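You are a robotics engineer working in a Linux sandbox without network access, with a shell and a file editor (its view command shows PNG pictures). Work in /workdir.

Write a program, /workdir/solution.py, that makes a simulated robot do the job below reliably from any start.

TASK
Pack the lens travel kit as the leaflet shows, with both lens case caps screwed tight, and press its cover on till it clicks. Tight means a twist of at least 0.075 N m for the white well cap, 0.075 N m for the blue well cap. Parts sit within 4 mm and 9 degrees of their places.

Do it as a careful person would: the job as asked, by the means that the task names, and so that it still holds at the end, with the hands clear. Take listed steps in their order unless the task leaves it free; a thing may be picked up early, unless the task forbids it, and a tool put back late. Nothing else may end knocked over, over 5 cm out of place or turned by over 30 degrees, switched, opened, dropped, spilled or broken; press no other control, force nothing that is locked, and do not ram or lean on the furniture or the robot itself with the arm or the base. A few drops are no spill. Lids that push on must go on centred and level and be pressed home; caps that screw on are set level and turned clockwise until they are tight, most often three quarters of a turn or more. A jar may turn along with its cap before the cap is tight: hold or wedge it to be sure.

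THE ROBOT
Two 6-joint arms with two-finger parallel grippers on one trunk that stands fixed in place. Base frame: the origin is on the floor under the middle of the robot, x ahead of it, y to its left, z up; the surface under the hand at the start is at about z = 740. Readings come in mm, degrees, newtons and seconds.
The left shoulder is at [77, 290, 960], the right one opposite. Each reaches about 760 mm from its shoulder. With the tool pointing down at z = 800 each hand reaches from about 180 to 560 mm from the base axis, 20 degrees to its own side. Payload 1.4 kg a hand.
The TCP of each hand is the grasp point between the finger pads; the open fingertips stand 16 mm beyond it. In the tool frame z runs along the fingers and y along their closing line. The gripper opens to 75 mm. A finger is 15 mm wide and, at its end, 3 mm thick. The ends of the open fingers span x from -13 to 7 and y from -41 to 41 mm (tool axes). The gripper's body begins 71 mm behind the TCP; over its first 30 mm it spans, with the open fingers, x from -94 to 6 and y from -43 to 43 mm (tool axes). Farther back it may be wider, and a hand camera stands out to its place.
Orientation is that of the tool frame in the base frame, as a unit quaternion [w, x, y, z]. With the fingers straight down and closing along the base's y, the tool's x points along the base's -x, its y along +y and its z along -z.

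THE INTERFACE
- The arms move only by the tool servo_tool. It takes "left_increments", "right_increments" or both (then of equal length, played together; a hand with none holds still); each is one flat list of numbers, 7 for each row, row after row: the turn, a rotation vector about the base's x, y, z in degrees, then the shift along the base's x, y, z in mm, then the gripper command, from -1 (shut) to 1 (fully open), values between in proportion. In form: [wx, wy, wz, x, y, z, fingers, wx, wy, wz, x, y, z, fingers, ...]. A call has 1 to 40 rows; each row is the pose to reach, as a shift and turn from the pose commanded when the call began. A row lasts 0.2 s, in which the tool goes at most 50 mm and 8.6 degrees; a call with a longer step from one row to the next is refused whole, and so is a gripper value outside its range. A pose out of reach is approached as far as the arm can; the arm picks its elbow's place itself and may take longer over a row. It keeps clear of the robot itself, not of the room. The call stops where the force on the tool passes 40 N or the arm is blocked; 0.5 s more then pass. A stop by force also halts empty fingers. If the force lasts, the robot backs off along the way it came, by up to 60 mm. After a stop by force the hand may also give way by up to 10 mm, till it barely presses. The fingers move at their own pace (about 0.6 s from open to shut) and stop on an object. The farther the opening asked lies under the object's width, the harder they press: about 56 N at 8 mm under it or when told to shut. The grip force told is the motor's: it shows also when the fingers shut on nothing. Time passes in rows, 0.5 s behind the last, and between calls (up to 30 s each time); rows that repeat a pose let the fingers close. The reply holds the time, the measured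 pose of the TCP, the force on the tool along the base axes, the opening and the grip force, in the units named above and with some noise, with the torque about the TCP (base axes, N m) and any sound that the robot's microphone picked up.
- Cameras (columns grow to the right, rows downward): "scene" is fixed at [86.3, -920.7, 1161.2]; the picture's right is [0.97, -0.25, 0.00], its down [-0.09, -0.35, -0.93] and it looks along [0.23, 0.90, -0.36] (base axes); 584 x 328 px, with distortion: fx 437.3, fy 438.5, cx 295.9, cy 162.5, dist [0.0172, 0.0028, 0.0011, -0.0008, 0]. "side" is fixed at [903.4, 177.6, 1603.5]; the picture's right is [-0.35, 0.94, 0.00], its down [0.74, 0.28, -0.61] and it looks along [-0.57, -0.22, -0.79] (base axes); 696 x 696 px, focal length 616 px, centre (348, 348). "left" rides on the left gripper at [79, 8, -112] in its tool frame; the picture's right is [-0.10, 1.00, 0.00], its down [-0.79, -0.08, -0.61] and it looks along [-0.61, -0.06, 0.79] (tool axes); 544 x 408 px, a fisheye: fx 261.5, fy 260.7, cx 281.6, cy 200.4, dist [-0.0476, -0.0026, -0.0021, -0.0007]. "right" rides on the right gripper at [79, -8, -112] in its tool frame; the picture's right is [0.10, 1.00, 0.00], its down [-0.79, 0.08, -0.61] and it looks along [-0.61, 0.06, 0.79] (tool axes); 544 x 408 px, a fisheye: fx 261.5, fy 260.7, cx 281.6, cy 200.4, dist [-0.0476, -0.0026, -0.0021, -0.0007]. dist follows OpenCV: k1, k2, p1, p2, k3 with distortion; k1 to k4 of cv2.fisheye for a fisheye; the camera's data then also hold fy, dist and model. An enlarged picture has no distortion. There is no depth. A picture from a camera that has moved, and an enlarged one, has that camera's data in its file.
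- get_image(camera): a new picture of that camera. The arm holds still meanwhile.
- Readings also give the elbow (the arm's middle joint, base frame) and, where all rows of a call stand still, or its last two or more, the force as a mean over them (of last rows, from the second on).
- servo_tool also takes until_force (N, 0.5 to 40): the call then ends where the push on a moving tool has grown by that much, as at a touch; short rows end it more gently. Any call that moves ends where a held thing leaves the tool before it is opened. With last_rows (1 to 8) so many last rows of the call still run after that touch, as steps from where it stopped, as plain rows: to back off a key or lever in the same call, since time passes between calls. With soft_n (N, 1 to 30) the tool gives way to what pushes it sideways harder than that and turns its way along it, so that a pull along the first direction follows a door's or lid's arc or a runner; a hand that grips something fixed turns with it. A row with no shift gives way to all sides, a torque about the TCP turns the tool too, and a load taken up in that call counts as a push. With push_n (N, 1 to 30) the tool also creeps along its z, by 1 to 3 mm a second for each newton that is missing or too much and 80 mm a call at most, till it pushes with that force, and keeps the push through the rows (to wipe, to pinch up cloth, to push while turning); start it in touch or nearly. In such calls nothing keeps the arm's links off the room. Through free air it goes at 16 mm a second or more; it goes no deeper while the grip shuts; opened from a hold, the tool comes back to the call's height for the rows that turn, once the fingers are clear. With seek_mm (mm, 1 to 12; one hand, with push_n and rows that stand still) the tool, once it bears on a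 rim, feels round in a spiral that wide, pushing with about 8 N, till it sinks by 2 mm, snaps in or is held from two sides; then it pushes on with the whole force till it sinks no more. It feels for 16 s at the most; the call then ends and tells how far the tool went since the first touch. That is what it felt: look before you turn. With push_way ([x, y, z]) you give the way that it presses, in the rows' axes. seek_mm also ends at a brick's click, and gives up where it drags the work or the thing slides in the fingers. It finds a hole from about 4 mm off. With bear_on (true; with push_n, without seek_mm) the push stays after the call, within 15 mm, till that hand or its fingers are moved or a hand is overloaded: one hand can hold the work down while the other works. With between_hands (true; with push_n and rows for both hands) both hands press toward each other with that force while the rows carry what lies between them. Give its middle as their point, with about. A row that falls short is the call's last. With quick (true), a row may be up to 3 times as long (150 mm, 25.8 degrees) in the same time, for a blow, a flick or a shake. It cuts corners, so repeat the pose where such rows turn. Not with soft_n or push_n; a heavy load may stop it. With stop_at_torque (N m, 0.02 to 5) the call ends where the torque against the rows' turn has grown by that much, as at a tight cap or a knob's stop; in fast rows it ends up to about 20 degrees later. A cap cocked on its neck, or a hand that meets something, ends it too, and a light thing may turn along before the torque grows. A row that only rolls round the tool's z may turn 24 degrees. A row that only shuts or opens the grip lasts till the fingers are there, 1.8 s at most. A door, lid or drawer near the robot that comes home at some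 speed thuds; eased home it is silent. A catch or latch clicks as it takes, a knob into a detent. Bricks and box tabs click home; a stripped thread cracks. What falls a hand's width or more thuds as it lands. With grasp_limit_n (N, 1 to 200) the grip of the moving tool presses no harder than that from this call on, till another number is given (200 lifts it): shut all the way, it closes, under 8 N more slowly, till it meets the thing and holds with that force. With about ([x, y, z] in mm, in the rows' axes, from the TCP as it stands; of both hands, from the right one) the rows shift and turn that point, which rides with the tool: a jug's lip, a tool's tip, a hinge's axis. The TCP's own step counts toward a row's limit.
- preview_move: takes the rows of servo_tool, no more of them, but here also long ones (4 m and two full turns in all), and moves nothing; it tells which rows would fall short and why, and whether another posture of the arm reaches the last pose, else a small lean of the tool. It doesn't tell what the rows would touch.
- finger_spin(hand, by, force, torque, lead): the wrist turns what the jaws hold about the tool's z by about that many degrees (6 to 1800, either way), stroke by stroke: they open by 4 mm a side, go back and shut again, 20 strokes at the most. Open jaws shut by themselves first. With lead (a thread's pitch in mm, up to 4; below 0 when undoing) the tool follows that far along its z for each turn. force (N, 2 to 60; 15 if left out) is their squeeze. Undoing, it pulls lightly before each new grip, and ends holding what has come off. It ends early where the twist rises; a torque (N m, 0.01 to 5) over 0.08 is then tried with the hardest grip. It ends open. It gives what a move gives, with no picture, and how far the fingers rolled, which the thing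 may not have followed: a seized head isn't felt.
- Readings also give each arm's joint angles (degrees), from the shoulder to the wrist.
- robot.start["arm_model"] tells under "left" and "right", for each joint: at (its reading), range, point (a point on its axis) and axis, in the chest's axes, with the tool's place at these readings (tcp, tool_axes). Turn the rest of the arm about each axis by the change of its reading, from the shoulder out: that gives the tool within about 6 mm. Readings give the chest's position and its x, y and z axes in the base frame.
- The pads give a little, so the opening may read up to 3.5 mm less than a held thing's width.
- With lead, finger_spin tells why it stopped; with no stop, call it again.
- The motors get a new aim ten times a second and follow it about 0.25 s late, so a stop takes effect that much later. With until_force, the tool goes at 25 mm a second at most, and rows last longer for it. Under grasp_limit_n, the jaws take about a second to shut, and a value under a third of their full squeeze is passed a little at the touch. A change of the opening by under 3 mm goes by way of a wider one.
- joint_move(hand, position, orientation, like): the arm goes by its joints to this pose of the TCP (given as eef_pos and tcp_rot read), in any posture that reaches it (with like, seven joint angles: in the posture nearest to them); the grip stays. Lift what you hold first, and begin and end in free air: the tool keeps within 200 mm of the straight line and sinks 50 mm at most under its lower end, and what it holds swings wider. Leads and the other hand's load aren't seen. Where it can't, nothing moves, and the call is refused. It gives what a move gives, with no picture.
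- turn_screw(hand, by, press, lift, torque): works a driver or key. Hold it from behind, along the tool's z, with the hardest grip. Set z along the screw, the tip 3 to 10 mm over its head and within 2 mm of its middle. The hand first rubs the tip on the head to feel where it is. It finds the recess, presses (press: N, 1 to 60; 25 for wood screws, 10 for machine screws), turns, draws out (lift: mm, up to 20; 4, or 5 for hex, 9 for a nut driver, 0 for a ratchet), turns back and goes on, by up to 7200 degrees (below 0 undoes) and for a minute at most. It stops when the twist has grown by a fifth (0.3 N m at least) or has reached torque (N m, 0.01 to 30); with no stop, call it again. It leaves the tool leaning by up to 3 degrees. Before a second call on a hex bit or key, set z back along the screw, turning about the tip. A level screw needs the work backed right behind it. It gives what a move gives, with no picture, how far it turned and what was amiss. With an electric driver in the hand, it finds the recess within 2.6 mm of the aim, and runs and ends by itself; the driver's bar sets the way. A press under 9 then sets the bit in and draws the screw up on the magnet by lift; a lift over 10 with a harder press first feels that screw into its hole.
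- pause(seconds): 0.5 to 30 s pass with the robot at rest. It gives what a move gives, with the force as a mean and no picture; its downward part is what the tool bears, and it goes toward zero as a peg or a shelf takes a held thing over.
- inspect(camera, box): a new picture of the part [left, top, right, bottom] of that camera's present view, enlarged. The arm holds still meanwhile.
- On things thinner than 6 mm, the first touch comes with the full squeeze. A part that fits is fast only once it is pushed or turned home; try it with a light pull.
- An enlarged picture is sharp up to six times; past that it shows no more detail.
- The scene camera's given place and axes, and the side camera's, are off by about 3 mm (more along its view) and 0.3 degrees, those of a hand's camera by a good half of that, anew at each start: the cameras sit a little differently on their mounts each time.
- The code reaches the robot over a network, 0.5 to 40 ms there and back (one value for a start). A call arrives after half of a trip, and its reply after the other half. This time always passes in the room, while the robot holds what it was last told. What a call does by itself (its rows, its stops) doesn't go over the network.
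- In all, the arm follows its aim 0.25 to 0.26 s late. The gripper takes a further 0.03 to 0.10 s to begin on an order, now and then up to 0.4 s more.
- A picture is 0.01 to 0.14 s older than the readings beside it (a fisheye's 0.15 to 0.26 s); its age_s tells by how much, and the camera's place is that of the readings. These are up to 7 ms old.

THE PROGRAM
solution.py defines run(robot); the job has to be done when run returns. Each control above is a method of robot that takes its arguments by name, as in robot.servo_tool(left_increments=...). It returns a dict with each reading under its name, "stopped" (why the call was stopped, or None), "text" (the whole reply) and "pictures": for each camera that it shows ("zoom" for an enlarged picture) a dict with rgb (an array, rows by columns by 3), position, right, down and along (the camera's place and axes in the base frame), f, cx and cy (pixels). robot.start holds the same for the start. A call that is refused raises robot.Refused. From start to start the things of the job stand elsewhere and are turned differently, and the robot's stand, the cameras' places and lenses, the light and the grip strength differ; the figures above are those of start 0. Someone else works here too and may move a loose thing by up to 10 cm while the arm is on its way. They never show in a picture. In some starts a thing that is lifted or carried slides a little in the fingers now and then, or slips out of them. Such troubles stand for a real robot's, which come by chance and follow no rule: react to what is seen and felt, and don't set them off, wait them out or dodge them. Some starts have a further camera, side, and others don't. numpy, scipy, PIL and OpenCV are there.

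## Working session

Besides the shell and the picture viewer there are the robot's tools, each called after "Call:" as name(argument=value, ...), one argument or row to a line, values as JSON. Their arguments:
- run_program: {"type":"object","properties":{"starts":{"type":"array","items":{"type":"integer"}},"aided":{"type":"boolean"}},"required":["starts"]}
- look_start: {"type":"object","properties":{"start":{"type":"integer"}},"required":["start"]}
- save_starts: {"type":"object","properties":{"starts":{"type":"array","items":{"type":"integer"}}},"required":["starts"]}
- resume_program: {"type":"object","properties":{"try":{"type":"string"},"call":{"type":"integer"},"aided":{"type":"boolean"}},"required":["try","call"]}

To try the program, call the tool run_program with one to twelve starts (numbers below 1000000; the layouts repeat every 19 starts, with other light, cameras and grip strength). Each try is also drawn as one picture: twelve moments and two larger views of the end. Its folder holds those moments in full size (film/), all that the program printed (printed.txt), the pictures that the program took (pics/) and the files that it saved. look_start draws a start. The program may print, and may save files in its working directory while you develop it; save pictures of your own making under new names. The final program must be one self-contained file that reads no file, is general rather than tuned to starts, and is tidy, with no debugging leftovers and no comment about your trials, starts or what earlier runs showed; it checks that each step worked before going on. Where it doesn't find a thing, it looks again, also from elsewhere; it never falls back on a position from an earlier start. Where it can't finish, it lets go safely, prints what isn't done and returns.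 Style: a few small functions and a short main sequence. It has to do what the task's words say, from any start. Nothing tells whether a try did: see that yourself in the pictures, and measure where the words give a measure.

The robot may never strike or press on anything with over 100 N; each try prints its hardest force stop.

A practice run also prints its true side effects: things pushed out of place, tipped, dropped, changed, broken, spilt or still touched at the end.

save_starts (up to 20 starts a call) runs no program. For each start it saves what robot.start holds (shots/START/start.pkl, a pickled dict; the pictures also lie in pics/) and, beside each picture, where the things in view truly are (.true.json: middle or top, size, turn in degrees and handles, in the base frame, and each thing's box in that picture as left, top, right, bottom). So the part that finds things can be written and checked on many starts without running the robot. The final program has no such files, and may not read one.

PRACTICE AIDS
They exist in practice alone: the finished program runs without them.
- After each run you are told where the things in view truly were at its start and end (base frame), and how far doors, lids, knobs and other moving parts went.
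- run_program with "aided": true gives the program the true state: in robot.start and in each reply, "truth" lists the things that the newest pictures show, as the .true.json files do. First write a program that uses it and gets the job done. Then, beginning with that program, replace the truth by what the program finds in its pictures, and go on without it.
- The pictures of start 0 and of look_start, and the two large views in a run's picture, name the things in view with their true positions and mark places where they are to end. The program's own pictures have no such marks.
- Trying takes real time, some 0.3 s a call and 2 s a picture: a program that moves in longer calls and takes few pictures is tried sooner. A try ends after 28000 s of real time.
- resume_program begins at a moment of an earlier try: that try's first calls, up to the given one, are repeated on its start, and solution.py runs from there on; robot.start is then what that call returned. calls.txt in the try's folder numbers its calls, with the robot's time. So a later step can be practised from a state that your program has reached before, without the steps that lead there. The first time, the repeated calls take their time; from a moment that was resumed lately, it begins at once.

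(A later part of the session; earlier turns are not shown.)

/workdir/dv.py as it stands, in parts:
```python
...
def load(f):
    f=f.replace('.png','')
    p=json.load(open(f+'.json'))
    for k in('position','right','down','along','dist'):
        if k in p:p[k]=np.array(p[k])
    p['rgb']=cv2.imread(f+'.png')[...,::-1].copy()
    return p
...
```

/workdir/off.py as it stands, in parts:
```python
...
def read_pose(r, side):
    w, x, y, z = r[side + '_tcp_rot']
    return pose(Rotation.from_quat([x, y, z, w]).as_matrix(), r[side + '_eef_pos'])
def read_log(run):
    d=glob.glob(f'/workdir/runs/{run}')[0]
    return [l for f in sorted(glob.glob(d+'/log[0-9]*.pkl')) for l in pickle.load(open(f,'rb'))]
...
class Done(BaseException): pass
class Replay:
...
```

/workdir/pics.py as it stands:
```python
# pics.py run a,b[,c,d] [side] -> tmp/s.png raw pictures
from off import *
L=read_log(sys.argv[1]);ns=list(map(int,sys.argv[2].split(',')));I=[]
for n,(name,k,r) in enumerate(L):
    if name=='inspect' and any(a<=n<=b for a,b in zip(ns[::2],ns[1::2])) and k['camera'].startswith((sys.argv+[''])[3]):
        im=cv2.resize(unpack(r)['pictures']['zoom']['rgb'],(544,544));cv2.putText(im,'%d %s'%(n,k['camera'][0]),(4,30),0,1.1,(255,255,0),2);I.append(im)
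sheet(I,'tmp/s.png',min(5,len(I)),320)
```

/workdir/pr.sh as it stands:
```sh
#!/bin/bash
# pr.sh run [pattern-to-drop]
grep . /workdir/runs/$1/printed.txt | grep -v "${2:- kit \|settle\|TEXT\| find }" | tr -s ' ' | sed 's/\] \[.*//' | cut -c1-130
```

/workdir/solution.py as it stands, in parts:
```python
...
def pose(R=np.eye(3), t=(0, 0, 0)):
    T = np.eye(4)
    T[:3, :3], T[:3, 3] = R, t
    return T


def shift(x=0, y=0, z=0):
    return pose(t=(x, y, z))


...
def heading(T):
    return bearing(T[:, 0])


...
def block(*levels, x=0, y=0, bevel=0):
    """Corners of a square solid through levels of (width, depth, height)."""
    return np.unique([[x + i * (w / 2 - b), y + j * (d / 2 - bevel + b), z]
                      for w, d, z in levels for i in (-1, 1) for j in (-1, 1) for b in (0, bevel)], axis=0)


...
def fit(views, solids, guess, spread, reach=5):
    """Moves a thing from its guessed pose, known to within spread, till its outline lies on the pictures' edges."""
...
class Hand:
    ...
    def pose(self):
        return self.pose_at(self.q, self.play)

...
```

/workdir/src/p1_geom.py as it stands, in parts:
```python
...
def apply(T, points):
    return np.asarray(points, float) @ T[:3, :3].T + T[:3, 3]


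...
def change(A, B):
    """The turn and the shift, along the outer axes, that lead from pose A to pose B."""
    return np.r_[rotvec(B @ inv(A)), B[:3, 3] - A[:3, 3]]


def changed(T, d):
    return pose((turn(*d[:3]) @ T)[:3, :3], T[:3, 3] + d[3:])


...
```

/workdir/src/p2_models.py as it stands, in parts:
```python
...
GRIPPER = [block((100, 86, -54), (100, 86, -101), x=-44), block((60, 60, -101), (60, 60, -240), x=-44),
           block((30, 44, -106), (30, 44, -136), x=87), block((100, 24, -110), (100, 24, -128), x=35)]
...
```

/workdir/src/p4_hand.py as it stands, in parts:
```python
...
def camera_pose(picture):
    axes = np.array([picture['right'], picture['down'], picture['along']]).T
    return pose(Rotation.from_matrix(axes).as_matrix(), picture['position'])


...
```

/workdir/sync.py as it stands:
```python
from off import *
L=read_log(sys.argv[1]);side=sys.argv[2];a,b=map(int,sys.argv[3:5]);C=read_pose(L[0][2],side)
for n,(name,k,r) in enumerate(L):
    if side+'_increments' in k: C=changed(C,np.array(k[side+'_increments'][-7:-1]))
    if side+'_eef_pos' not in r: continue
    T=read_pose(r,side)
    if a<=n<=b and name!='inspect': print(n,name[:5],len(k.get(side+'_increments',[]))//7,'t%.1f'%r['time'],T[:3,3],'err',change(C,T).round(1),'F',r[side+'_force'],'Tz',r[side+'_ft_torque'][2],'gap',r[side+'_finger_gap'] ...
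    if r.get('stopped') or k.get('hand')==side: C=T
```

Call:
run_program(
  starts=[3,11],
  aided=true,
)

```text
start 3: the program ran to its end; ended at 45 s after 35 calls; force stops 0; side effects: none; picture: runs/022_start3/film.png
truly, at the start (base frame, mm): travel kit base middle [404.0, -36.0, 752.0], turned -93.0 degrees; blue lens blister middle [362.0, 315.0, 769.0], turned -90.0 degrees; purple lens blister middle [361.0, 271.0, 769.0], turned -90.0 degrees; purple lens blister middle [361.0, 227.0, 769.0], turned -90.0 degrees; blue lens blister middle [361.0, 139.0, 769.0], turned -90.0 degrees; purple lens blister middle [310.0, 315.0, 769.0], turned -90.0 degrees; blue lens blister middle [309.0, 271.0, 769.0], turned -90.0 degrees; blue lens blister middle [309.0, 183.0, 769.0], turned -90.0 degrees; purple lens blister middle [309.0, 139.0, 769.0], turned -90.0 degrees; sealed solution bottle middle [320.0, -487.0, 775.0], turned -58.0 degrees; sealed saline bottle middle [240.0, -156.0, 775.0], turned 7.0 degrees; sealed cleaner bottle middle [480.0, -459.0, 775.0], turned -87.0 degrees; sealed drops bottle middle [548.0, -15.0, 770.0], turned 19.0 degrees; tweezers tube middle [465.0, -333.0, 779.0], turned -90.0 degrees; lens wand middle [465.0, -398.0, 774.0], turned -90.0 degrees; pocket mirror middle [465.0, -253.0, 778.0], turned -90.0 degrees
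truly, at the end (base frame, mm): travel kit base middle [404.0, -36.0, 752.0], turned -93.0 degrees; blue lens blister middle [362.0, 315.0, 769.0], turned -90.0 degrees; purple lens blister middle [361.0, 271.0, 769.0], turned -90.0 degrees; purple lens blister middle [361.0, 227.0, 769.0], turned -90.0 degrees; blue lens blister middle [361.0, 139.0, 769.0], turned -90.0 degrees; purple lens blister middle [310.0, 315.0, 769.0], turned -90.0 degrees; blue lens blister middle [309.0, 271.0, 769.0], turned -90.0 degrees; blue lens blister middle [309.0, 183.0, 769.0], turned -90.0 degrees; purple lens blister middle [309.0, 139.0, 769.0], turned -90.0 degrees; sealed solution bottle middle [320.0, -487.0, 775.0], turned -58.0 degrees; sealed saline bottle middle [240.0, -156.0, 775.0], turned 7.0 degrees; sealed cleaner bottle middle [480.0, -459.0, 775.0], turned -87.0 degrees; sealed drops bottle middle [548.0, -15.0, 770.0], turned 19.0 degrees; tweezers tube middle [465.0, -333.0, 779.0], turned -90.0 degrees; lens wand middle [465.0, -398.0, 774.0], turned -90.0 degrees; pocket mirror middle [465.0, -253.0, 778.0], turned -90.0 degrees






















































































































































































































































































































































































































































































































































































































































































































































































































































































































































































































































































































































































































































































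





















































































































































































































































































































































































































































































































































































































































































































































































































































































































































































































































































































































































































































































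calls 35 real 68 cpu 1

start 11: the program ran to its end; ended at 79 s after 57 calls; force stops 1, the hardest at 42 N; side effects: none; picture: runs/022_start11/film.png
truly, at the start (base frame, mm): travel kit base middle [388.0, 41.0, 752.0], turned 103.0 degrees; blue lens blister middle [307.0, 426.0, 769.0], turned -89.0 degrees; purple lens blister middle [308.0, 382.0, 769.0], turned -89.0 degrees; purple lens blister middle [309.0, 338.0, 769.0], turned -89.0 degrees; blue lens blister middle [311.0, 250.0, 769.0], turned -89.0 degrees; purple lens blister middle [255.0, 424.0, 769.0], turned -89.0 degrees; blue lens blister middle [256.0, 380.0, 769.0], turned -89.0 degrees; blue lens blister middle [258.0, 293.0, 769.0], turned -89.0 degrees; purple lens blister middle [259.0, 249.0, 769.0], turned -89.0 degrees; sealed solution bottle middle [623.0, -217.0, 775.0], turned -49.0 degrees; sealed saline bottle middle [464.0, -409.0, 775.0], turned -164.0 degrees; sealed cleaner bottle middle [329.0, -131.0, 779.0], turned 26.0 degrees; sealed drops bottle middle [313.0, -286.0, 774.0], turned 44.0 degrees; tweezers tube middle [415.0, -233.0, 779.0], turned -90.0 degrees; lens wand middle [415.0, -298.0, 774.0], turned -90.0 degrees; pocket mirror middle [415.0, -153.0, 778.0], turned -90.0 degrees
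truly, at the end (base frame, mm): travel kit base middle [388.0, 41.0, 752.0], turned 103.0 degrees; blue lens blister middle [307.0, 426.0, 769.0], turned -89.0 degrees; purple lens blister middle [308.0, 382.0, 769.0], turned -89.0 degrees; purple lens blister middle [309.0, 338.0, 769.0], turned -89.0 degrees; blue lens blister middle [311.0, 250.0, 769.0], turned -89.0 degrees; purple lens blister middle [255.0, 424.0, 769.0], turned -89.0 degrees; blue lens blister middle [256.0, 380.0, 769.0], turned -89.0 degrees; blue lens blister middle [258.0, 293.0, 769.0], turned -89.0 degrees; purple lens blister middle [259.0, 249.0, 769.0], turned -89.0 degrees; sealed solution bottle middle [623.0, -217.0, 775.0], turned -49.0 degrees; sealed saline bottle middle [464.0, -409.0, 775.0], turned -164.0 degrees; sealed cleaner bottle middle [329.0, -131.0, 779.0], turned 26.0 degrees; sealed drops bottle middle [313.0, -286.0, 774.0], turned 44.0 degrees; tweezers tube middle [415.0, -233.0, 779.0], turned -90.0 degrees; lens wand middle [415.0, -298.0, 774.0], turned -90.0 degrees; pocket mirror middle [415.0, -153.0, 778.0], turned -90.0 degrees




















































































































































































































































































































































































































































































































































































































































































































































































































































































































































































































































































































































































































































































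






































































































































































































































































































































































































































































































































































































































































































































































































































































































































































































































































































































































































calls 56 real 115 cpu 1 used(got["refused"])
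Refused: row 1 steps farther than a row can; nothing moved
```

```bash
cd /workdir && grep . runs/022_start3/printed.txt | tr -s ' ' | cut -c1-100 | sed -n 2,24p;  grep . runs/022_start11/printed.txt | tr -s ' ' | cut -c1-80 | sed 's/ None//' | sed -n 2,48p; python3 pics.py 022_start3 0,99
```

```text
85 846 [ 0.28 -0.28 0.43 -0.06 1.77 5.06] [-1.9, -0.2, 0.7] None
85 842 [ 0.4 0.2 0.35 -1.04 1.69 0.75] [-8.9, 1.4, 3.1] None
85 838 [ 0.28 -0.28 0.41 -0.19 1.75 5.24] [-1.0, -0.5, 0.9] None
85 834 [0.31 0.04 0.41 0.02 1.71 2.63] [-2.9, 0.8, 1.9] None
85 830 [ 0.26 -0.44 0.37 1.27 1.55 7.32] [-3.0, 1.1, 2.4] None
85 826 [ 0.15 -0.76 0.27 1.71 1.21 12.02] [-2.8, 0.6, 2.6] None
75 846 [-0. -0.16 0.27 -0.44 0.57 5.08] [-2.3, 1.0, 0.6] None
75 842 [-0.03 -0.23 0.04 -0.67 0.23 5.07] [-3.2, 0.8, 0.9] None
75 838 [ 0.02 0.09 0.17 -1.42 0.82 2.56] [-2.3, 1.0, 1.2] None
75 834 [-0.01 -0.23 0.15 -0.92 0.79 4.35] [-2.0, 0.5, 0.8] None
75 830 [ 0.03 0.25 0.15 -1.72 0.9 1.14] [-2.4, 1.1, 1.1] None
75 826 [ 0.03 0.25 0.14 -1.32 0.85 1.73] [-8.3, 2.0, 2.2] None
75 822 [ 0.03 0.25 0.15 -0.88 0.77 0.52] [-3.3, -0.4, 0.9] None
75 818 [ 0.07 -0.07 0.11 -0.65 0.59 2.91] [-1.2, 0.9, 0.7] None
75 814 [ 0.07 -0.07 0.19 -0.36 0.47 2.09] [-3.2, 0.9, 2.0] None
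75 810 [ 0.07 -0.07 0.18 -1.17 0.63 1.88] [-3.2, 1.2, 1.8] None
75 806 [-0.12 -0.46 0.16 0.84 0.2 7.17] [-3.1, 1.0, 2.7] None
75 802 [-0.05 -0.72 0.22 2.22 0.32 11.66] [-3.9, 1.8, 2.4] None
75 798 [-0.25 -1.19 0.25 3.05 0.03 16.45] [-3.5, 0.5, 4.4] None
calls 35 real 68 cpu 1 
380 0 0 760 [ 0.33 -0.62 0.43 -0.16 0.21 0.29] [0.2, 1.8, -0.3]
380 0 0 750 [ 0.33 -1.37 0.13 0.89 0.21 0.3 ] [-0.8, 1.4, 4.6]
380 0 0 742 [ 0.32 -2.39 -0.02 2.06 0.21 0.29] [-3.8, 2.2, 7.4]
380 0 0 734 [ 0.33 -3.38 -0.26 3.41 0.24 0.3 ] [-3.2, 2.6, 12.3]
380 0 0 726 [ 0.32 -4.46 -0.3 4.53 0.24 0.29] [-5.2, 3.2, 16.9]
380 0 0 718 [ 0.27 -5.31 -0.78 6.11 0.19 0.24] [-6.4, 3.3, 20.2]
380 0 0 710 [ 0.27 -6.02 -1.46 7.98 0.19 0.23] [-4.0, 2.8, 24.1]
380 0 0 718 [ 0.26 -4.9 -1.51 6.91 0.19 0.23] [-3.3, 3.3, 19.7]
380 0 0 726 [ 0.21 -3.8 -1.51 5.83 0.08 0.18] [1.3, -0.1, 15.3]
380 0 0 734 [ 0.23 -2.73 -1.45 4.71 0.08 0.2 ] [2.6, -1.4, 11.7]
380 0 0 742 [ 0.24 -1.61 -1.36 3.48 0.08 0.23] [3.5, -0.9, 8.8]
380 0 0 750 [ 0.22 -0.6 -1.18 2.3 0.08 0.24] [5.3, -2.2, 4.6]
380 0 0 760 [ 0.2 0.18 -0.04 0.48 0.11 0.23] [3.1, -0.6, -0.7]
380 0 80 760 [-0.13 -0.17 -0.3 0.53 -0.04 -0.01] [-1.3, 0.2, 1.2]
380 0 80 750 [-0.13 -1.11 -0.5 1.42 0.03 -0. ] [-1.4, 0.1, 3.9]
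380 0 80 742 [-0.14 -2.24 -0.64 2.7 0.03 -0.01] [-2.7, 2.2, 9.5]
380 0 80 734 [ 0.05 -3.33 -0.78 3.91 0.35 0.28] [-4.7, 2.8, 14.2]
380 0 80 726 [ 0.23 -4.03 -1.55 5.92 1.1 0.69] [-3.7, 3.6, 17.7]
380 0 80 718 [ 0.21 -5.25 -1.47 7.06 1.27 0.76] [-5.7, 4.3, 22.1]
380 0 80 710 [ 0.49 -6.17 -1.83 8.66 1.92 1.06] [-4.9, 4.6, 26.6]
380 0 80 718 [ 0.51 -4.95 -1.88 7.48 1.92 0.97] [-1.6, 3.7, 21.6]
380 0 80 726 [ 0.51 -3.72 -1.94 6.3 1.92 0.97] [0.8, 1.7, 17.8]
380 0 80 734 [ 0.53 -2.52 -1.9 5.06 1.92 0.99] [2.7, 0.8, 13.0]
380 0 80 742 [ 0.53 -1.55 -1.5 3.53 1.91 0.99] [3.8, -0.2, 9.0]
380 0 80 750 [ 0.27 -0.4 -1.5 2.47 1.36 0.72] [5.4, -0.9, 4.2]
380 0 80 760 [ 0.37 0.62 -0.94 0.82 0.79 0.78] [4.3, -1.7, -0.6]
380 0 -80 760 [ 0.09 -0.11 -0.49 0.41 0.18 -0.26] [-0.3, -1.1, 0.4]
380 0 -80 750 [ 0. -1.18 -0.64 1.53 0.21 -0.34] [0.4, -0.7, 5.8]
380 0 -80 742 [ 0.06 -2.33 -0.72 2.73 0.1 -0.28] [-1.8, 0.6, 10.6]
380 0 -80 734 [-0.03 -3.34 -1.04 4.24 -0.08 -0.34] [-4.0, 2.5, 13.1]
380 0 -80 726 [-0.25 -4.45 -1.08 5.33 -0.66 -0.76] [-5.4, 2.1, 18.8]
380 0 -80 718 [-0.37 -5.54 -1.27 6.79 -0.84 -0.71] [-5.9, 2.9, 22.8]
380 0 -80 710 [-0.63 -6.52 -1.59 8.39 -1.41 -1.05] [-4.9, 1.2, 26.4]
380 0 -80 718 [-0.62 -5.27 -1.65 7.2 -1.41 -1.03] [-3.5, 0.5, 23.9]
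380 0 -80 726 [-0.61 -4.04 -1.68 6. -1.41 -1.01] [-2.1, -1.2, 18.8]
380 0 -80 734 [-0.65 -3.09 -1.19 4.29 -1.45 -0.71] [-1.1, -1.8, 13.8]
380 0 -80 742 [-0.61 -1.98 -0.98 2.9 -1.31 -0.67] [-1.3, -1.8, 9.6]
380 0 -80 750 [-0.42 -0.93 -0.78 1.64 -0.95 -0.29] [0.5, -2.4, 5.8]
380 0 -80 760 [-0.33 0.13 0.02 0.09 -0.69 -0.05] [1.4, -1.1, -1.1]
400 30 0 760 [-0.33 -0.04 -0.27 0.48 -0.42 -0.07] [-0.2, 0.3, 0.5]
400 30 0 750 [-0.19 -1.84 -0.17 1.95 -0.37 -0.13] [-3.3, 1.6, 10.1]
400 30 0 742 [-0.19 -3.27 -0.3 3.48 -0.21 -0.01] [-7.8, 4.0, 17.6]
400 30 0 734 [-0.17 -4.76 -0.3 4.95 -0.08 -0. ] [-11.0, 6.3, 25.0]
400 30 0 726 [-0.25 -6.29 -0.26 6.45 -0.13 -0.16] [-13.4, 8.2, 31.8]
 TEXT 56 servo_tool ['stops so far: 1, the hardest at 42 N', 'stopped in row 2 (
400 30 0 718 [0. 0. 0. 0. 0. 0.] [0.3, -0.5, 3.1] stopped in row 2 (right hand):
82, in run
```

View /workdir/tmp/s.png

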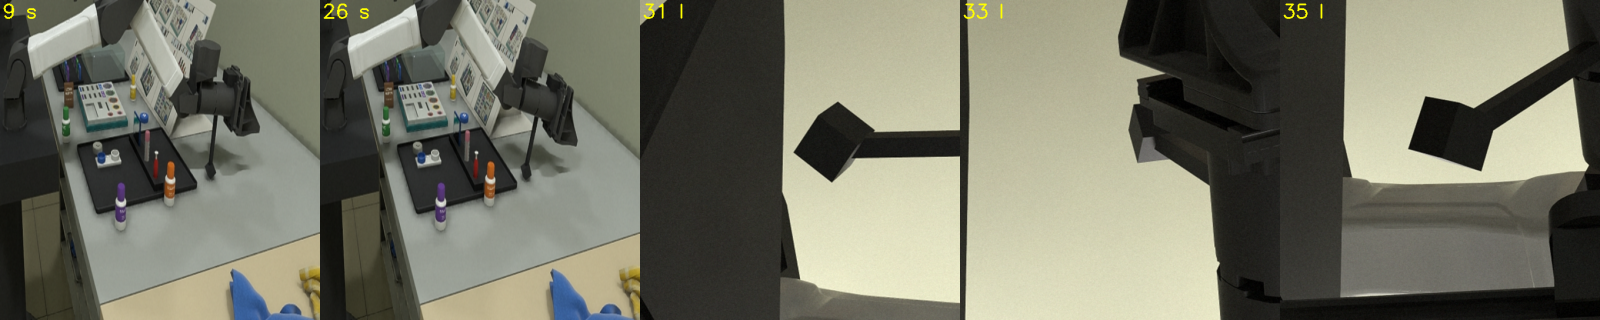

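```bash
cd /workdir
grep . runs/021_start1/printed.txt | grep -v 'settle\| find ' | sed -n '/== white cap/,$p' | tr -s ' ' | cut -c1-250 | head -14;  grep 'find white' runs/021_start1/printed.txt | head -3; ./pr.sh 021_start0 'settle\|TEXT\| find ' | sed -n '/== purple/,$p' | head -24
```

```text
== white cap 83 left cost 12.2 width 32 tilt 30 [ 246.52 -276.87 746.29] 
 pre 0.84 [ 0.05 -0.01 0. -1.36 1.38 -1.13] z 745.2
 pre 0.72 [ 0.01 -0.03 -0. 0.37 0.97 1.68] z 746.8
 gap 33.7 52.8
 kit left (0.99, 1133) [422.35 -78.1 -99.16] [ 0.15 0.12 0.03 0.21 -0.14 -0.29]
 seen 0.18 [-0.32 0.31 0. -2.62 0.78 -1.02] [2.74 2.62 0.03 2.04 0.97 1.51]
The white cap: it is not in the fingers as it should be.
TROUBLE 98
== white cap 125 left cost 4.5 width 32 tilt 30 [ 215.21 -284.26 749.75] 
 pre 0.46 [-0.01 -0. -0. -0.97 0.07 -0.84] z 748.9
 TEXT 130 servo_tool ["left hand out of reach, approached as far as the arm can: row 3 (row 3: the arm would meet the robot's body; short by 13.0 mm and 1.0 degrees)"]
The white cap: the left arm was stopped: out of reach.
TROUBLE 130
 TEXT 132 servo_tool ["left hand out of reach, approached as far as the arm can: row 1 (row 1: the arm would meet the robot's body; short by 4.0 mm and 0.0 degrees)"]
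  find white cap 0.83 [ 247. -277.  746.] 0.43 [ 326. -478.  744.] 0.26 [ 565. -268.  746.] 0.26 [ 296. -239.  742.] 0.23 [ 564. -340.  742.]
  find white cap 0.80 [ 215. -284.  750.] 0.37 [ 285. -241.  743.] 0.32 [245.  93. 744.] 0.30 [ 557. -272.  749.] 0.29 [ 458. -209.  740.] 0.29 [295. 101. 744.]
  find white cap 0.71 [ 216. -285.  746.] 0.25 [ 159. -215.  741.] 0.24 [ 192. -276.  742.] 0.20 [ 559. -332.  744.]
== purple blister 334 left cost 0.5 width 7 tilt 15 [362.3 299.37 745.41] 
 pre 0.93 [ 0.02 0.33 -2.7 -0.76 -0.04 -0.97] z 744.4
 pre 0.87 [ 0. -0.31 -0.41 0.3 -0.88 2. ] z 746.4
 gap 6.2 55.5
 kit left (1.0, 1023) [438.33 -15.87 165.59
 seen 0.97 [-0.51 0.21 -2.51 -1.91 0.53 -0.2 
 kit left (1.0, 771) [438.32 -15.86 165.59
 kit right (1.0, 480) [438.33 -15.85 165.59
 seen 0.89 [ 0.22 2.38 -1.07 -0.21 0.42 1.37
 peck [0. 0.
 peck [-0.68 -0.78
 peck [-0.25 -2.42
 peck [-1.13 -3. 
 peck [-2.47 -3. 
 peck [-1.78 -3. 
 kit left (1.0, 757) [438.34 -15.86 165.59
 kit right (1.0, 436) [438.36 -15.85 165.59
 seen 0.85 [ 0.26 -0.65 -0.42 0.29 0.12 -0.04
 peck [0. 0.
 peck [ 0.7 -1.29
 peck [ 0.61 -1.71
 peck [ 0.21 -1.84
 peck [-0.07 -2.05
 peck [-0.05 -2.35
```

```bash
cd /workdir && sed -i "s/ | sed 's[^|]*|/ | sed '\/seen\/s\/\\\\] \\\\[.*\/\/' |/" pr.sh; cat pr.sh;  ./pr.sh 021_start0 | sed -n '/== purple/,$p' | sed -n 7,12p; python3 pics.py 021_start0 345,348,355,358,332,333; cp tmp/s.png tmp/s0.png; python3 pics.py 021_start1 86,98; python3 - <<'E'
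import cv2,numpy as np
a,b=cv2.imread('tmp/s0.png'),cv2.imread('tmp/s.png');w=max(a.shape[1],b.shape[1]);P=lambda x:np.pad(x,((0,0),(0,w-x.shape[1]),(0,0)));cv2.imwrite('tmp/s.png',np.vstack([P(a),P(b)]))
E
```

```text
#!/bin/bash
# pr.sh run [pattern-to-drop]
grep . /workdir/runs/$1/printed.txt | grep -v "${2:- kit \|settle\|TEXT\| find }" | tr -s ' ' | sed '/seen/s/\] \[.*//' | cut -c1-130
 peck [0. 0.] [ 0.21 -0.54 -0.03 1.13 1.31 0.92]
 peck [-0.68 -0.78] [ 0.46 -0.22 0.1 -0.72 2.73 0.5 ]
 peck [-0.25 -2.42] [ 0.19 -0.42 0.22 1.47 1.04 1.3 ]
 peck [-1.13 -3. ] [ 0.16 -0.53 0.35 2.24 0.54 1.3 ]
 peck [-2.47 -3. ] [ 0.32 -0.2 0.34 -1.15 2.5 0.69]
 peck [-1.78 -3. ] [ 0.32 -0.22 0.27 -0.84 0.7 0.76]
```

View /workdir/tmp/s.png

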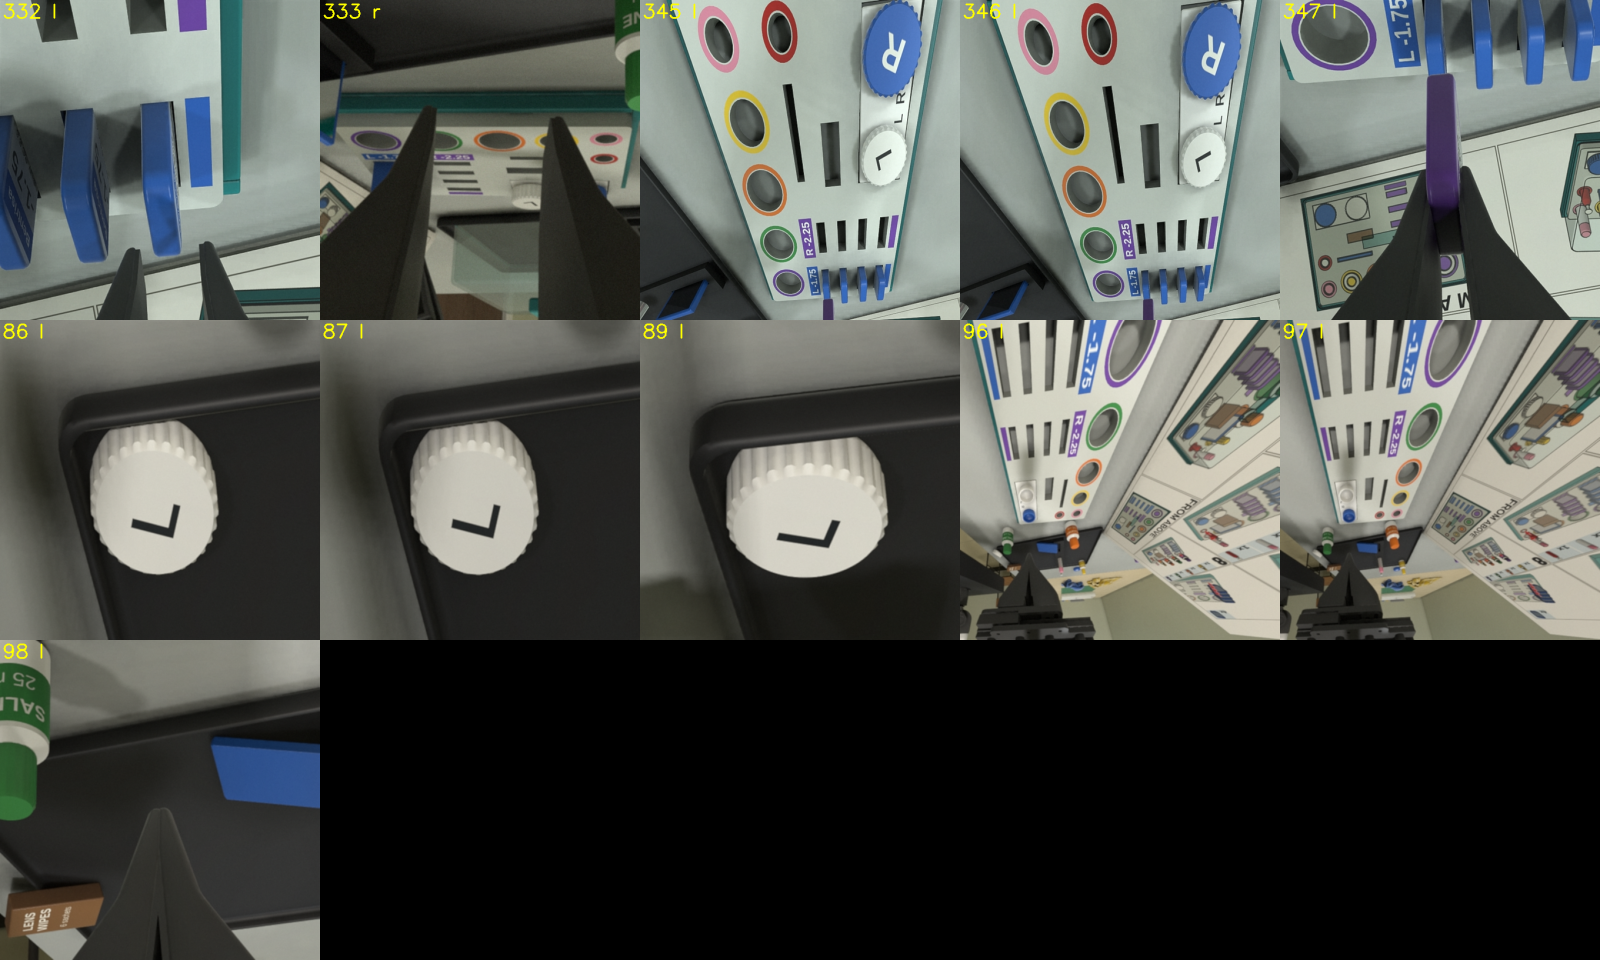

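```bash
cd /workdir; python3 sync.py 021_start1 left 88 100 | tr -s ' ' | cut -c1-150; ./pr.sh 021_start0 | sed -n '/== blue blister/,/== purple/p' | grep '==\|peck'; python3 rp.py 021_start0 349,353,360,364 2>&1 | tail -1
```

```text
88 servo 3 t150.8 [ 238.6 -265.9 815.2] err [-0.3 -0.3 -0.1 1.5 0.2 5.4] F [-2.4, 6.8, 1.8] Tz 0.05 gap 50.0 
90 servo 1 t152.1 [ 237.9 -266.4 796.7] err [-0.1 -0.2 -0.1 0.6 -1.1 5.3] F [0.0, -0.9, 1.8] Tz 0.02 gap 50.0 
91 servo 4 t153.4 [ 237.9 -266.5 772.2] err [-0.3 -0.2 -0.1 0.7 -0.9 5.2] F [1.5, -3.0, 0.9] Tz -0.01 gap 50.0 
92 servo 2 t154.3 [ 237.6 -266.5 770.4] err [-0.3 -0.2 -0.1 0.7 -1.4 5.1] F [0.9, 0.0, 0.2] Tz -0.02 gap 50.0 
93 servo 2 t160.1 [ 236.7 -265.9 770. ] err [-0.1 0.1 0. -0.2 -0.8 4.7] F [-0.6, 2.8, 0.5] Tz 0.07 gap 33.7 
94 servo 4 t161.4 [ 237.9 -260.6 780.3] err [ 1.6 0. 0.4 1.1 5. -14.7] F [-0.1, 5.0, -2.6] Tz 0.11 gap 33.7 
95 servo 11 t164.2 [363.5 -88.1 902.2] err [ 0.2 0.1 0.5 1.2 -0.2 -2.1] F [8.2, -9.7, 2.2] Tz 0.12 gap 0.0 
99 servo 2 t166.6 [363.1 -88.2 901.4] err [ 0.3 0.1 0.3 0.8 -0.3 -2.9] F [0.3, -0.9, -0.3] Tz 0.04 gap 8.2 
100 servo 6 t168.3 [364.5 -88.2 964.8] err [-0.5 -0.5 -0.1 1.1 -0.5 3.4] F [-4.2, 4.0, -2.4] Tz -0.02 gap 8.2 
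== blue blister 190 right cost 1.6 width 7 tilt 30 [358.25 210.75 745.34] 
 peck [0. 0.] [ 0.45 -1.01 -0.34 1.77 2.52 0.04]
 peck [-1.06 -1.51] [ 0.35 -0.89 -0.38 -1.1 0.3 -4.64]
== blue blister 217 left cost 2.5 width 7 tilt 20 [366.41 387.21 745.02] 
 peck [0. 0.] [ 0.21 -0.06 0.25 0.19 3.08 -1.53]
 peck [-0.11 -1.85] [ 0.23 -0.06 0.17 0.44 1.11 -1.76]
 peck [-0.38 -2.51] [ 0.09 -0.29 0.15 1.42 -0.39 -1.66]
 peck [-1.23 -2.28] [-0.02 -0.28 0.12 0.27 0.12 -1.94]
 peck [-1.39 -2.36] [ 0.08 -0.16 0.27 -0.15 0.41 -2.05]
 peck [-1.3 -2.6] [ 0.1 -0.05 0.26 0.05 -0.78 -3.69]
 peck [0. 0.] [ 0.12 -0.13 0.05 -0.65 -0.07 -1.7 ]
 peck [0.39 0.04] [ 0.12 -0.12 0.02 -0.04 0.78 -1.59]
 peck [ 0.41 -0.42] [ 0.14 -0.14 -0.03 0.09 0.39 -1.9 ]
 peck [ 0.36 -0.65] [ 0.11 -0.25 0.02 0.15 0.79 -1.47]
 peck [ 0.27 -1.13] [-0. -0.24 -0.01 1.04 0.08 -1.59]
 peck [-0.35 -1.18] [ 0.1 -0.25 0.04 0.36 0.76 -1.28]
 peck [0. 0.] [ 0.19 0.02 0.04 0.77 2.14 -1.49]
 peck [-0.46 -1.28] [ 0.1 -0.08 -0.06 0.61 1.39 -1.68]
 peck [-0.83 -2.12] [ 0.08 -0.08 0.1 1.38 0.51 -1.8 ]
 peck [-1.65 -2.42] [-0.04 -0.08 0.09 -0.11 -0.78 -5.61]
== blue blister 270 left cost 2.7 width 7 tilt 20 [308.18 257.12 745.75] 
 peck [0. 0.] [-0.03 -0.27 -0.05 0.95 2.15 -1.63]
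 peck [-0.57 -1.29] [ 0.11 -0.06 -0.01 0.7 2.07 -1.86]
 peck [-0.99 -2.54] [-0.22 -0.14 -0.18 0.21 -0.41 -4.88]
== blue blister 301 left cost 2.7 width 7 tilt 20 [311.65 346.32 745.6 ] 
 peck [0. 0.] [ 0.03 -0.46 0.3 1.87 2.71 -0.78]
 peck [-1.12 -1.62] [ 0.04 -0.36 0.32 1.81 1.44 -1.22]
 peck [-2.2 -2.48] [-0.08 -0.23 0.36 1. 1.58 -2.93]
 peck [-2.81 -3. ] [-0.06 -0.23 0.3 0.04 1.04 -3.03]
 peck [-2.83 -3. ] [-0.05 -0.46 0.08 -0.96 -0.77 -4.51]
== purple blister 334 left cost 0.5 width 7 tilt 15 [362.3 299.37 745.41] 
end: Done()
```

View /workdir/tmp/s.png

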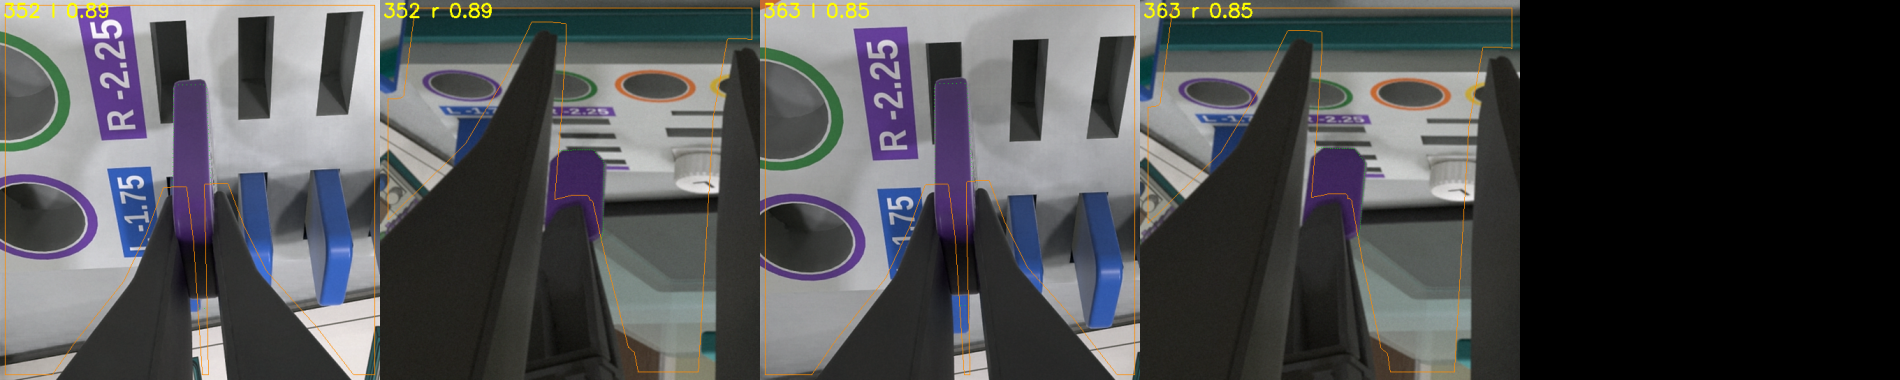

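```bash
cd /workdir && python3 sync.py 021_start0 left 344 360 | tr -s ' ' | cut -c1-110; cat > q.py <<'E'
from off import *
np.set_printoptions(precision=1,suppress=True,linewidth=170)
for run in ['021_start%d'%s for s in(0,1,2,3,7,12)]:
  L=read_log(run);C={s:read_pose(L[0][2],s) for s in('left','right')};D={s:[[]] for s in C}
  for n,(name,k,r) in enumerate(L):
    for s in C:
      if s+'_increments' in k:
        C[s]=changed(C[s],np.array(k[s+'_increments'][-7:-1]));T=read_pose(r,s)
        if r['stopped'] or 'out of reach' in r['text']: C[s]=T;D[s].append([]);continue
        if T[2,3]>850 and len(k[s+'_increments'])>21: D[s][-1].append(change(C[s],T))
  for s in C: print(run,s,*['%d%s'%(len(d),np.median(d,0)[3:]) for d in D[s] if len(d)>8])
E
python3 q.py
```

```text
344 servo 16 t529.7 [462.6 -20.5 907.3] err [0.5 0.1 0.4 0.4 2.6 0.6] F [-5.2, 4.3, -1.0] Tz -0.03 gap 5.9 
348 servo 5 t532.5 [460.9 -22.3 823.9] err [ 0. -0.4 -0. 2. 1.5 3.3] F [-4.9, 4.2, 1.7] Tz -0.02 gap 5.9 
353 servo 7 t535.2 [461.8 -24.4 810.9] err [ 0. -0.6 -0.1 1.3 -0.2 8.2] F [3.8, -4.0, 4.1] Tz -0.03 gap 5.9 
354 servo 12 t538.1 [459.9 -23. 810.5] err [ 0.3 -0.3 -0.1 -0.3 1.5 7.8] F [-1.7, 1.9, 2.7] Tz 0.03 gap 5.9 
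355 servo 12 t541.1 [462.6 -24.1 811.3] err [-0. -0.5 0.2 2. 2. 8.6] F [11.2, -9.3, 2.7] Tz 0.02 gap 5.9 
356 servo 12 t544.1 [463.3 -24.7 811.3] err [-0. -0.6 0.2 3.1 1.4 8.5] F [11.7, -10.7, 2.3] Tz 0.04 gap 5.9 
357 servo 12 t547.2 [459.4 -23.3 810.7] err [ 0.1 -0.3 0.1 0.6 2.9 8. ] F [-4.4, 2.5, 3.6] Tz 0.02 gap 5.9 
358 servo 12 t550.1 [459.4 -25.5 810.8] err [ 0.1 -0.3 0.1 0.4 1.3 8. ] F [4.9, -3.7, 5.1] Tz -0.01 gap 5.9 
359 servo 4 t551.5 [460.9 -23.6 820.6] err [ 0.4 0.1 0.3 0.3 0.4 -3.1] F [-2.3, 0.8, -0.4] Tz 0.05 gap 5.9 
021_start0 left 52[0.2 1.3 0.6]
021_start0 right 16[ 0.7  0.1 -0.4] 36[-0.2 -0.6 -1.5]
021_start1 left 21[ 1.1 -0.  -0.2]
021_start1 right 48[ 0.7 -0.4 -0.1]
021_start2 left 41[ 0.   0.5 -0.7]
021_start2 right 25[ 0.3  0.  -0. ] 25[-14.1  59.6  14.1]
021_start3 left 35[-0.  -0.   0.7]
021_start3 right 17[ 0.5  0.4 -0.1] 19[ 0.4  0.4 -1. ]
021_start7 left 13[ 0.1 -0.1 -0.3] 46[-10.1   8.8 -18.9]
021_start7 right 17[ 0.2  0.7 -0.1] 57[-0.1  0.1 -0.7]
021_start12 left 76[ 0.5  0.4 -1.4]
021_start12 right 35[ 0.6 -0.3  0. ] 79[ 0.4 -0.  -1.1]
```

```bash
cd /workdir
grep -h TEXT runs/021_start{2,7,0,12}/printed.txt | grep -v torque | cut -c1-260 | awk 'NR%2' | head -9; cat > q.py <<'E'
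from rp import *
np.set_printoptions(precision=2,suppress=True,linewidth=170)
def grab(run):
    s=open(f'runs/{run}/solution.py').read().split('import pickle, traceback')[0];G={};exec(compile(s,'sol','exec'),G);R=G['REC']=Replay(run);V=[]
    def s2(views,*a): V.extend(views);raise Done()
    G['search']=s2
    try:
        with contextlib.redirect_stdout(io.StringIO()): G['run'](R)
    except Done: return V
if __name__=='__main__':
  for run,c in(('021_start1',(385,-373)),('021_start3',(425,-320)),('021_start12',(530,-320))):
    V=grab(run);V=[v for v in V if v.hand.side=='right'];o=[]
    for h in(6,10,14,18):
      for w in(316,320,324):
        S=[(block((w,w-80,0),(w,w-80,h),bevel=5),'dark')];f=fit(V,S,shift(*c,740),[.3,.3,3,10,10,1],10);f=fit(V,S,f.pose,[.3,.3,3,10,10,1],3);o.append((f.support,h,w,f.pose[:3,3],heading(f.pose)))
    for x in sorted(o,key=lambda x:-x[0])[:3]: print(run,'%.2f'%x[0],*x[1:4],'%.1f'%x[4])
E
python3 q.py; cp q.py grab.py; python3 rp.py 021_start1 86,89,127,129 | tail -1
```

```text
   TEXT 151 servo_tool ["right hand out of reach, approached as far as the arm can: row 1 (row 1: the arm can't take that pose from this posture; short by 0.0 mm and 5.0 degrees)"]
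   TEXT 213 servo_tool ['right hand out of reach, approached as far as the arm can: row 1 (row 1: the arm would meet the other arm; short by 7.0 mm and 0.0 degrees)']
   TEXT 300 servo_tool ['right hand out of reach, approached as far as the arm can: row 1 (row 1: the arm would meet the other arm; short by 8.0 mm and 0.0 degrees)']
   TEXT 217 servo_tool ["left hand out of reach, approached as far as the arm can: row 1 (row 1: the arm can't take that pose from this posture; short by 0.0 mm and 3.0 degrees)"]
   TEXT 449 servo_tool ['stops so far: 1, the hardest at 40 N']
   TEXT 451 servo_tool ['stops so far: 1, the hardest at 40 N']
   TEXT 640 servo_tool ['right hand out of reach, approached as far as the arm can: row 1 (row 1: the arm would meet the other arm; short by 6.0 mm and 0.0 degrees)']
021_start1 0.78 14 320 [ 383.8  -377.73  740.  ] -0.5
021_start1 0.78 14 316 [ 383.29 -377.64  740.25] -0.4
021_start1 0.77 10 316 [ 383.68 -377.76  742.47] -0.2
021_start3 0.88 6 316 [ 426.59 -322.91  744.01] 0.2
021_start3 0.88 10 316 [ 426.6  -323.04  741.31] 0.2
021_start3 0.86 10 320 [ 427.33 -322.63  741.42] 0.1
021_start12 0.92 6 316 [ 533.06 -319.03  743.91] 0.2
021_start12 0.90 14 320 [ 532.61 -319.58  737.64] 0.4
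021_start12 0.88 6 320 [ 532.28 -319.43  742.78] 0.4
end: Done()
```

View /workdir/tmp/s.png

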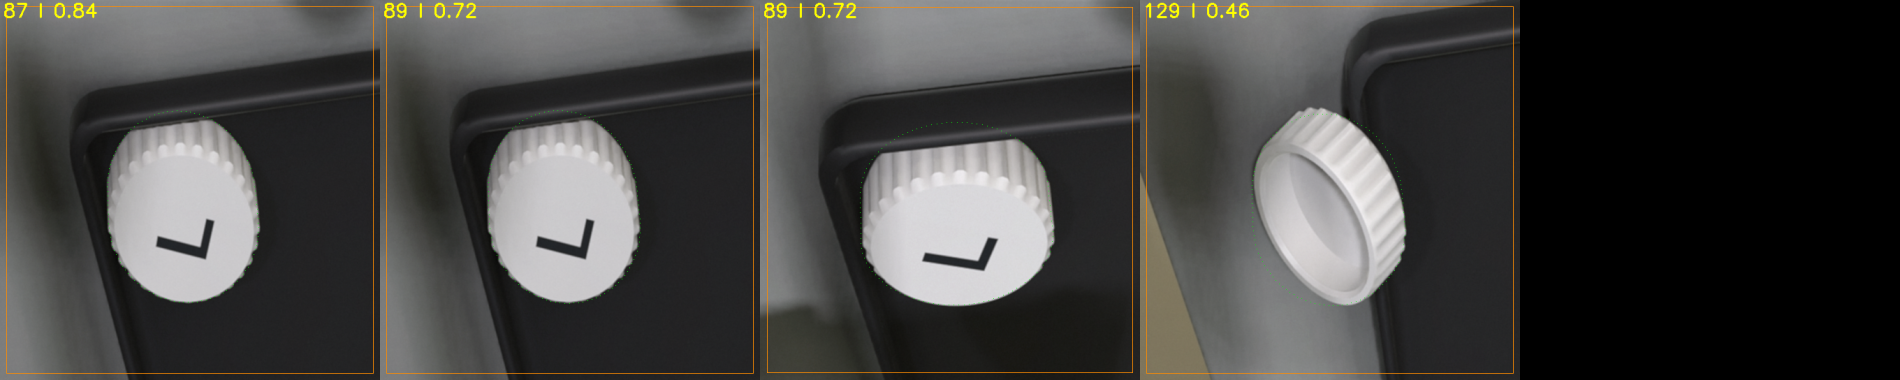

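```bash
cd /workdir && python3 sync.py 021_start2 right 149 153 | tr -s ' ' | cut -c1-100; python3 sync.py 021_start2 right 170 216 | tr -s ' ' | cut -c1-80 | awk 'NR<6||NR>21'; python3 sync.py 021_start7 left 214 222 | tr -s ' ' | cut -c1-100; python3 sync.py 021_start7 left 447 452 | tr -s ' ' | cut -c1-330;  cat > q.py <<'E'
from off import *
for run,n in(('021_start2',213),('021_start0',640)):
    r=read_log(run)[n][2];print(*[r[s+k] for s in('left','right') for k in('_eef_pos','_joint angles')])
E
python3 q.py
```

```text
149 servo 2 t273.2 [454.5 -86.9 789.2] err [-0.2 -0. -0. 0.6 -0.3 3.5] F [1.2, 0.6, 2.4] Tz 0.01 gap
150 servo 40 t281.8 [451.1 -86.4 788.8] err [ 0.3 -0.7 3.6 1.2 1.5 8.1] F [6.7, 0.4, 1.2] Tz 0.73 ga
151 servo 2 t283.6 [450.8 -86.8 789.1] err [ 0.3 -0.8 4.7 0.9 1.1 8.4] F [1.0, 0.1, 0.4] Tz -0.01 ga
152 servo 5 t285.1 [449. -88.3 816.3] err [ 0.3 -0.4 4.8 -0.9 -0.2 -4.5] F [3.4, 2.1, -2.6] Tz -0.03
170 servo 2 t322.2 [454.4 -87. 784.9] err [-0.7 0.4 4.5 1.1 -0.6 0.7] F [-1.8, -
171 servo 2 t323.1 [453.9 -87.2 785.3] err [-0.7 0.5 4.6 0.9 -1. -0.9] F [-1.7, 
172 servo 2 t324.2 [455.5 -86.7 785.8] err [-0.6 0.2 4.6 2.5 -0.5 -0.4] F [-1.9,
173 servo 40 t333.7 [459.6 -90.5 784.8] err [-2.9 -3. 95.5 11.3 -0.9 16.1] F [-0
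174 servo 2 t334.9 [459.2 -89.5 783.9] err [ 0.1 0.1 -0.7 -0.4 1. -0.9] F [-2.8,
206 servo 0 t384.6 [ 305.7 -390.5 904.3] err [-0.2 0.5 -0.5 0. 0.1 -1.1] F [0.3,
208 servo 0 t388.1 [ 305.6 -390.4 904.2] err [-0.2 0.5 -0.5 -0.1 0.2 -1.2] F [0.
210 servo 0 t407.7 [ 305.4 -390.3 903.9] err [-0.2 0.5 -0.6 -0.3 0.3 -1.5] F [0.
211 servo 26 t413.5 [230.8 191.4 899.1] err [-13.5 2.6 -8.4 17.5 -85.8 -15.3] F 
212 servo 2 t414.6 [230.7 191.8 899.4] err [-13.4 2.8 -8.5 17.4 -85.4 -15. ] F [
213 servo 7 t415.3 [230.1 192.2 900.2] err [-13.5 2.6 -8.2 16.5 -84.1 -74.3] F [
214 servo 10 t417.8 [443.4 7.1 965.6] err [ -1.9 0.9 -1.6 1.9 -28.5 -62. ] F [-2
216 servo 11 t421.1 [ 440.3 -196.3 965.9] err [ -0.3 1.7 -0.6 -0.1 -25.8 -60.3] 
214 servo 29 t341.5 [342.4 79.3 813.2] err [ 0.7 0.1 -0.4 -0.6 -0.3 -2.7] F [3.1, -1.8, -0.7] Tz -0.
216 servo 5 t343.7 [353.1 73. 800. ] err [-1.4 -2.5 -0.3 9.1 -7.7 16.7] F [-2.0, -0.2, 6.6] Tz -0.03
217 servo 2 t345.0 [354.2 72.2 802. ] err [-1.6 -2.7 -0.4 10.2 -8.5 18.7] F [-0.3, 0.1, 0.5] Tz 0.0 
218 servo 7 t347.0 [342.2 81. 840. ] err [-1.4 -2.2 -0.3 -1.6 0.2 -3.5] F [0.0, 0.4, -1.0] Tz 0.02 g
219 servo 13 t350.1 [386.4 34. 903.4] err [-1.8 1.4 -1.4 0.3 1.9 -1.5] F [6.5, -5.3, -0.5] Tz 0.11 g
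221 servo 8 t352.7 [483.6 215.4 906.8] err [-2.1 -1. -2.4 -3.1 -2.7 -0. ] F [-2.3, 0.7, -0.5] Tz -0.
447 servo 1 t815.9 [287.7 382.6 805.2] err [-0.5 -4.7 -0.5 6.4 1. 13.2] F [-2.8, -0.4, 16.7] Tz 0.03 gap 24.8 
448 servo 4 t817.2 [286.1 379.4 806.4] err [-3.2 -4.6 -0.9 4.9 -3.3 39.1] F [0.3, 0.3, 1.2] Tz 0.0 gap 25.1 stopped in row 4 (left hand): the force on the tool passed its limit at 40 N (the readings are from after the stop); the commanded pose is now the measured one
449 servo 2 t818.3 [288.3 381.8 803.3] err [ 1. -0.8 0.4 2.2 2.4 -3.1] F [-1.0, 1.2, 2.3] Tz -0.06 gap 33.0 
450 servo 6 t820.0 [290.6 384.1 854.9] err [ 0.9 -0.1 0.1 2.5 3. -8.7] F [1.0, 1.3, -1.9] Tz -0.03 gap 33.0 
451 servo 2 t821.2 [290.6 385. 856.3] err [ 1. -0.5 0.2 2.5 3.9 -7.3] F [1.6, 0.8, -0.2] Tz 0.01 gap 41.0 
452 servo 6 t822.9 [292.1 385.8 907.9] err [ 0.9 -0.1 0.3 1.7 1.4 -8.6] F [-0.4, 1.2, -1.5] Tz -0.01 gap 41.0 
[319.5, 303.5, 905.6] [-9.2, -14.0, 0.0, 135.5, 39.8, 63.6, -65.9] [230.1, 192.2, 900.2] [71.9, 51.2, 0.0, 49.2, 59.0, 93.6, 2.2]
[299.0, 311.6, 905.4] [-17.8, -6.9, 0.0, 129.7, 55.0, 54.2, -84.0] [305.2, 207.7, 823.9] [63.0, 63.2, 0.0, 44.5, 49.6, 79.5, -24.5]
```

```bash
cd /workdir && cat > q.py <<'E'
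from off import *
np.set_printoptions(precision=0,suppress=True,linewidth=170)
r=read_log('021_start1')[130][2];T=read_pose(r,'left');print(T[:3,3],r['left_joint angles'],r['left_elbow'],r['right_eef_pos'],r['right_elbow'])
for s in GRIPPER: P=apply(T,s);print(P[P[:,0].argmin()])
S=pickle.load(open('shots/0/start.pkl','rb'));p=S['pictures']['side'];C=camera_pose(p)
for u in((183,204),(660,355),(676,235),(183,225),(655,378)):
    d=C[:3,:3]@[(u[0]-p['cx'])/p['f'],(u[1]-p['cy'])/p['f'],1];print(u,*[C[:3,3]+d*(z-C[2,3])/d[2] for z in(893,850,800)])
E
python3 q.py
```

```text
[ 210. -275.  831.] [74.3, 65.9, 0.0, 39.4, 45.1, 83.0, -12.0] [131.0, 49.0, 1068.0] [296.9, -394.8, 904.8] [77.1, -312.0, 1223.9]
[ 165. -220.  915.]
[ 177. -167. 1045.]
[ 183. -119.  897.]
[ 194. -138.  898.]
(183, 204) [ 191. -404.  893.] [ 148. -439.  850.] [  98. -480.  800.]
(660, 355) [243. 410. 893.] [203. 425. 850.] [157. 441. 800.]
(676, 235) [-33. 420. 893.] [-89. 434. 850.] [-155.  452.  800.]
(183, 225) [ 240. -376.  893.] [ 200. -409.  850.] [ 153. -448.  800.]
(655, 378) [288. 406. 893.] [251. 420. 850.] [208. 436. 800.]
```

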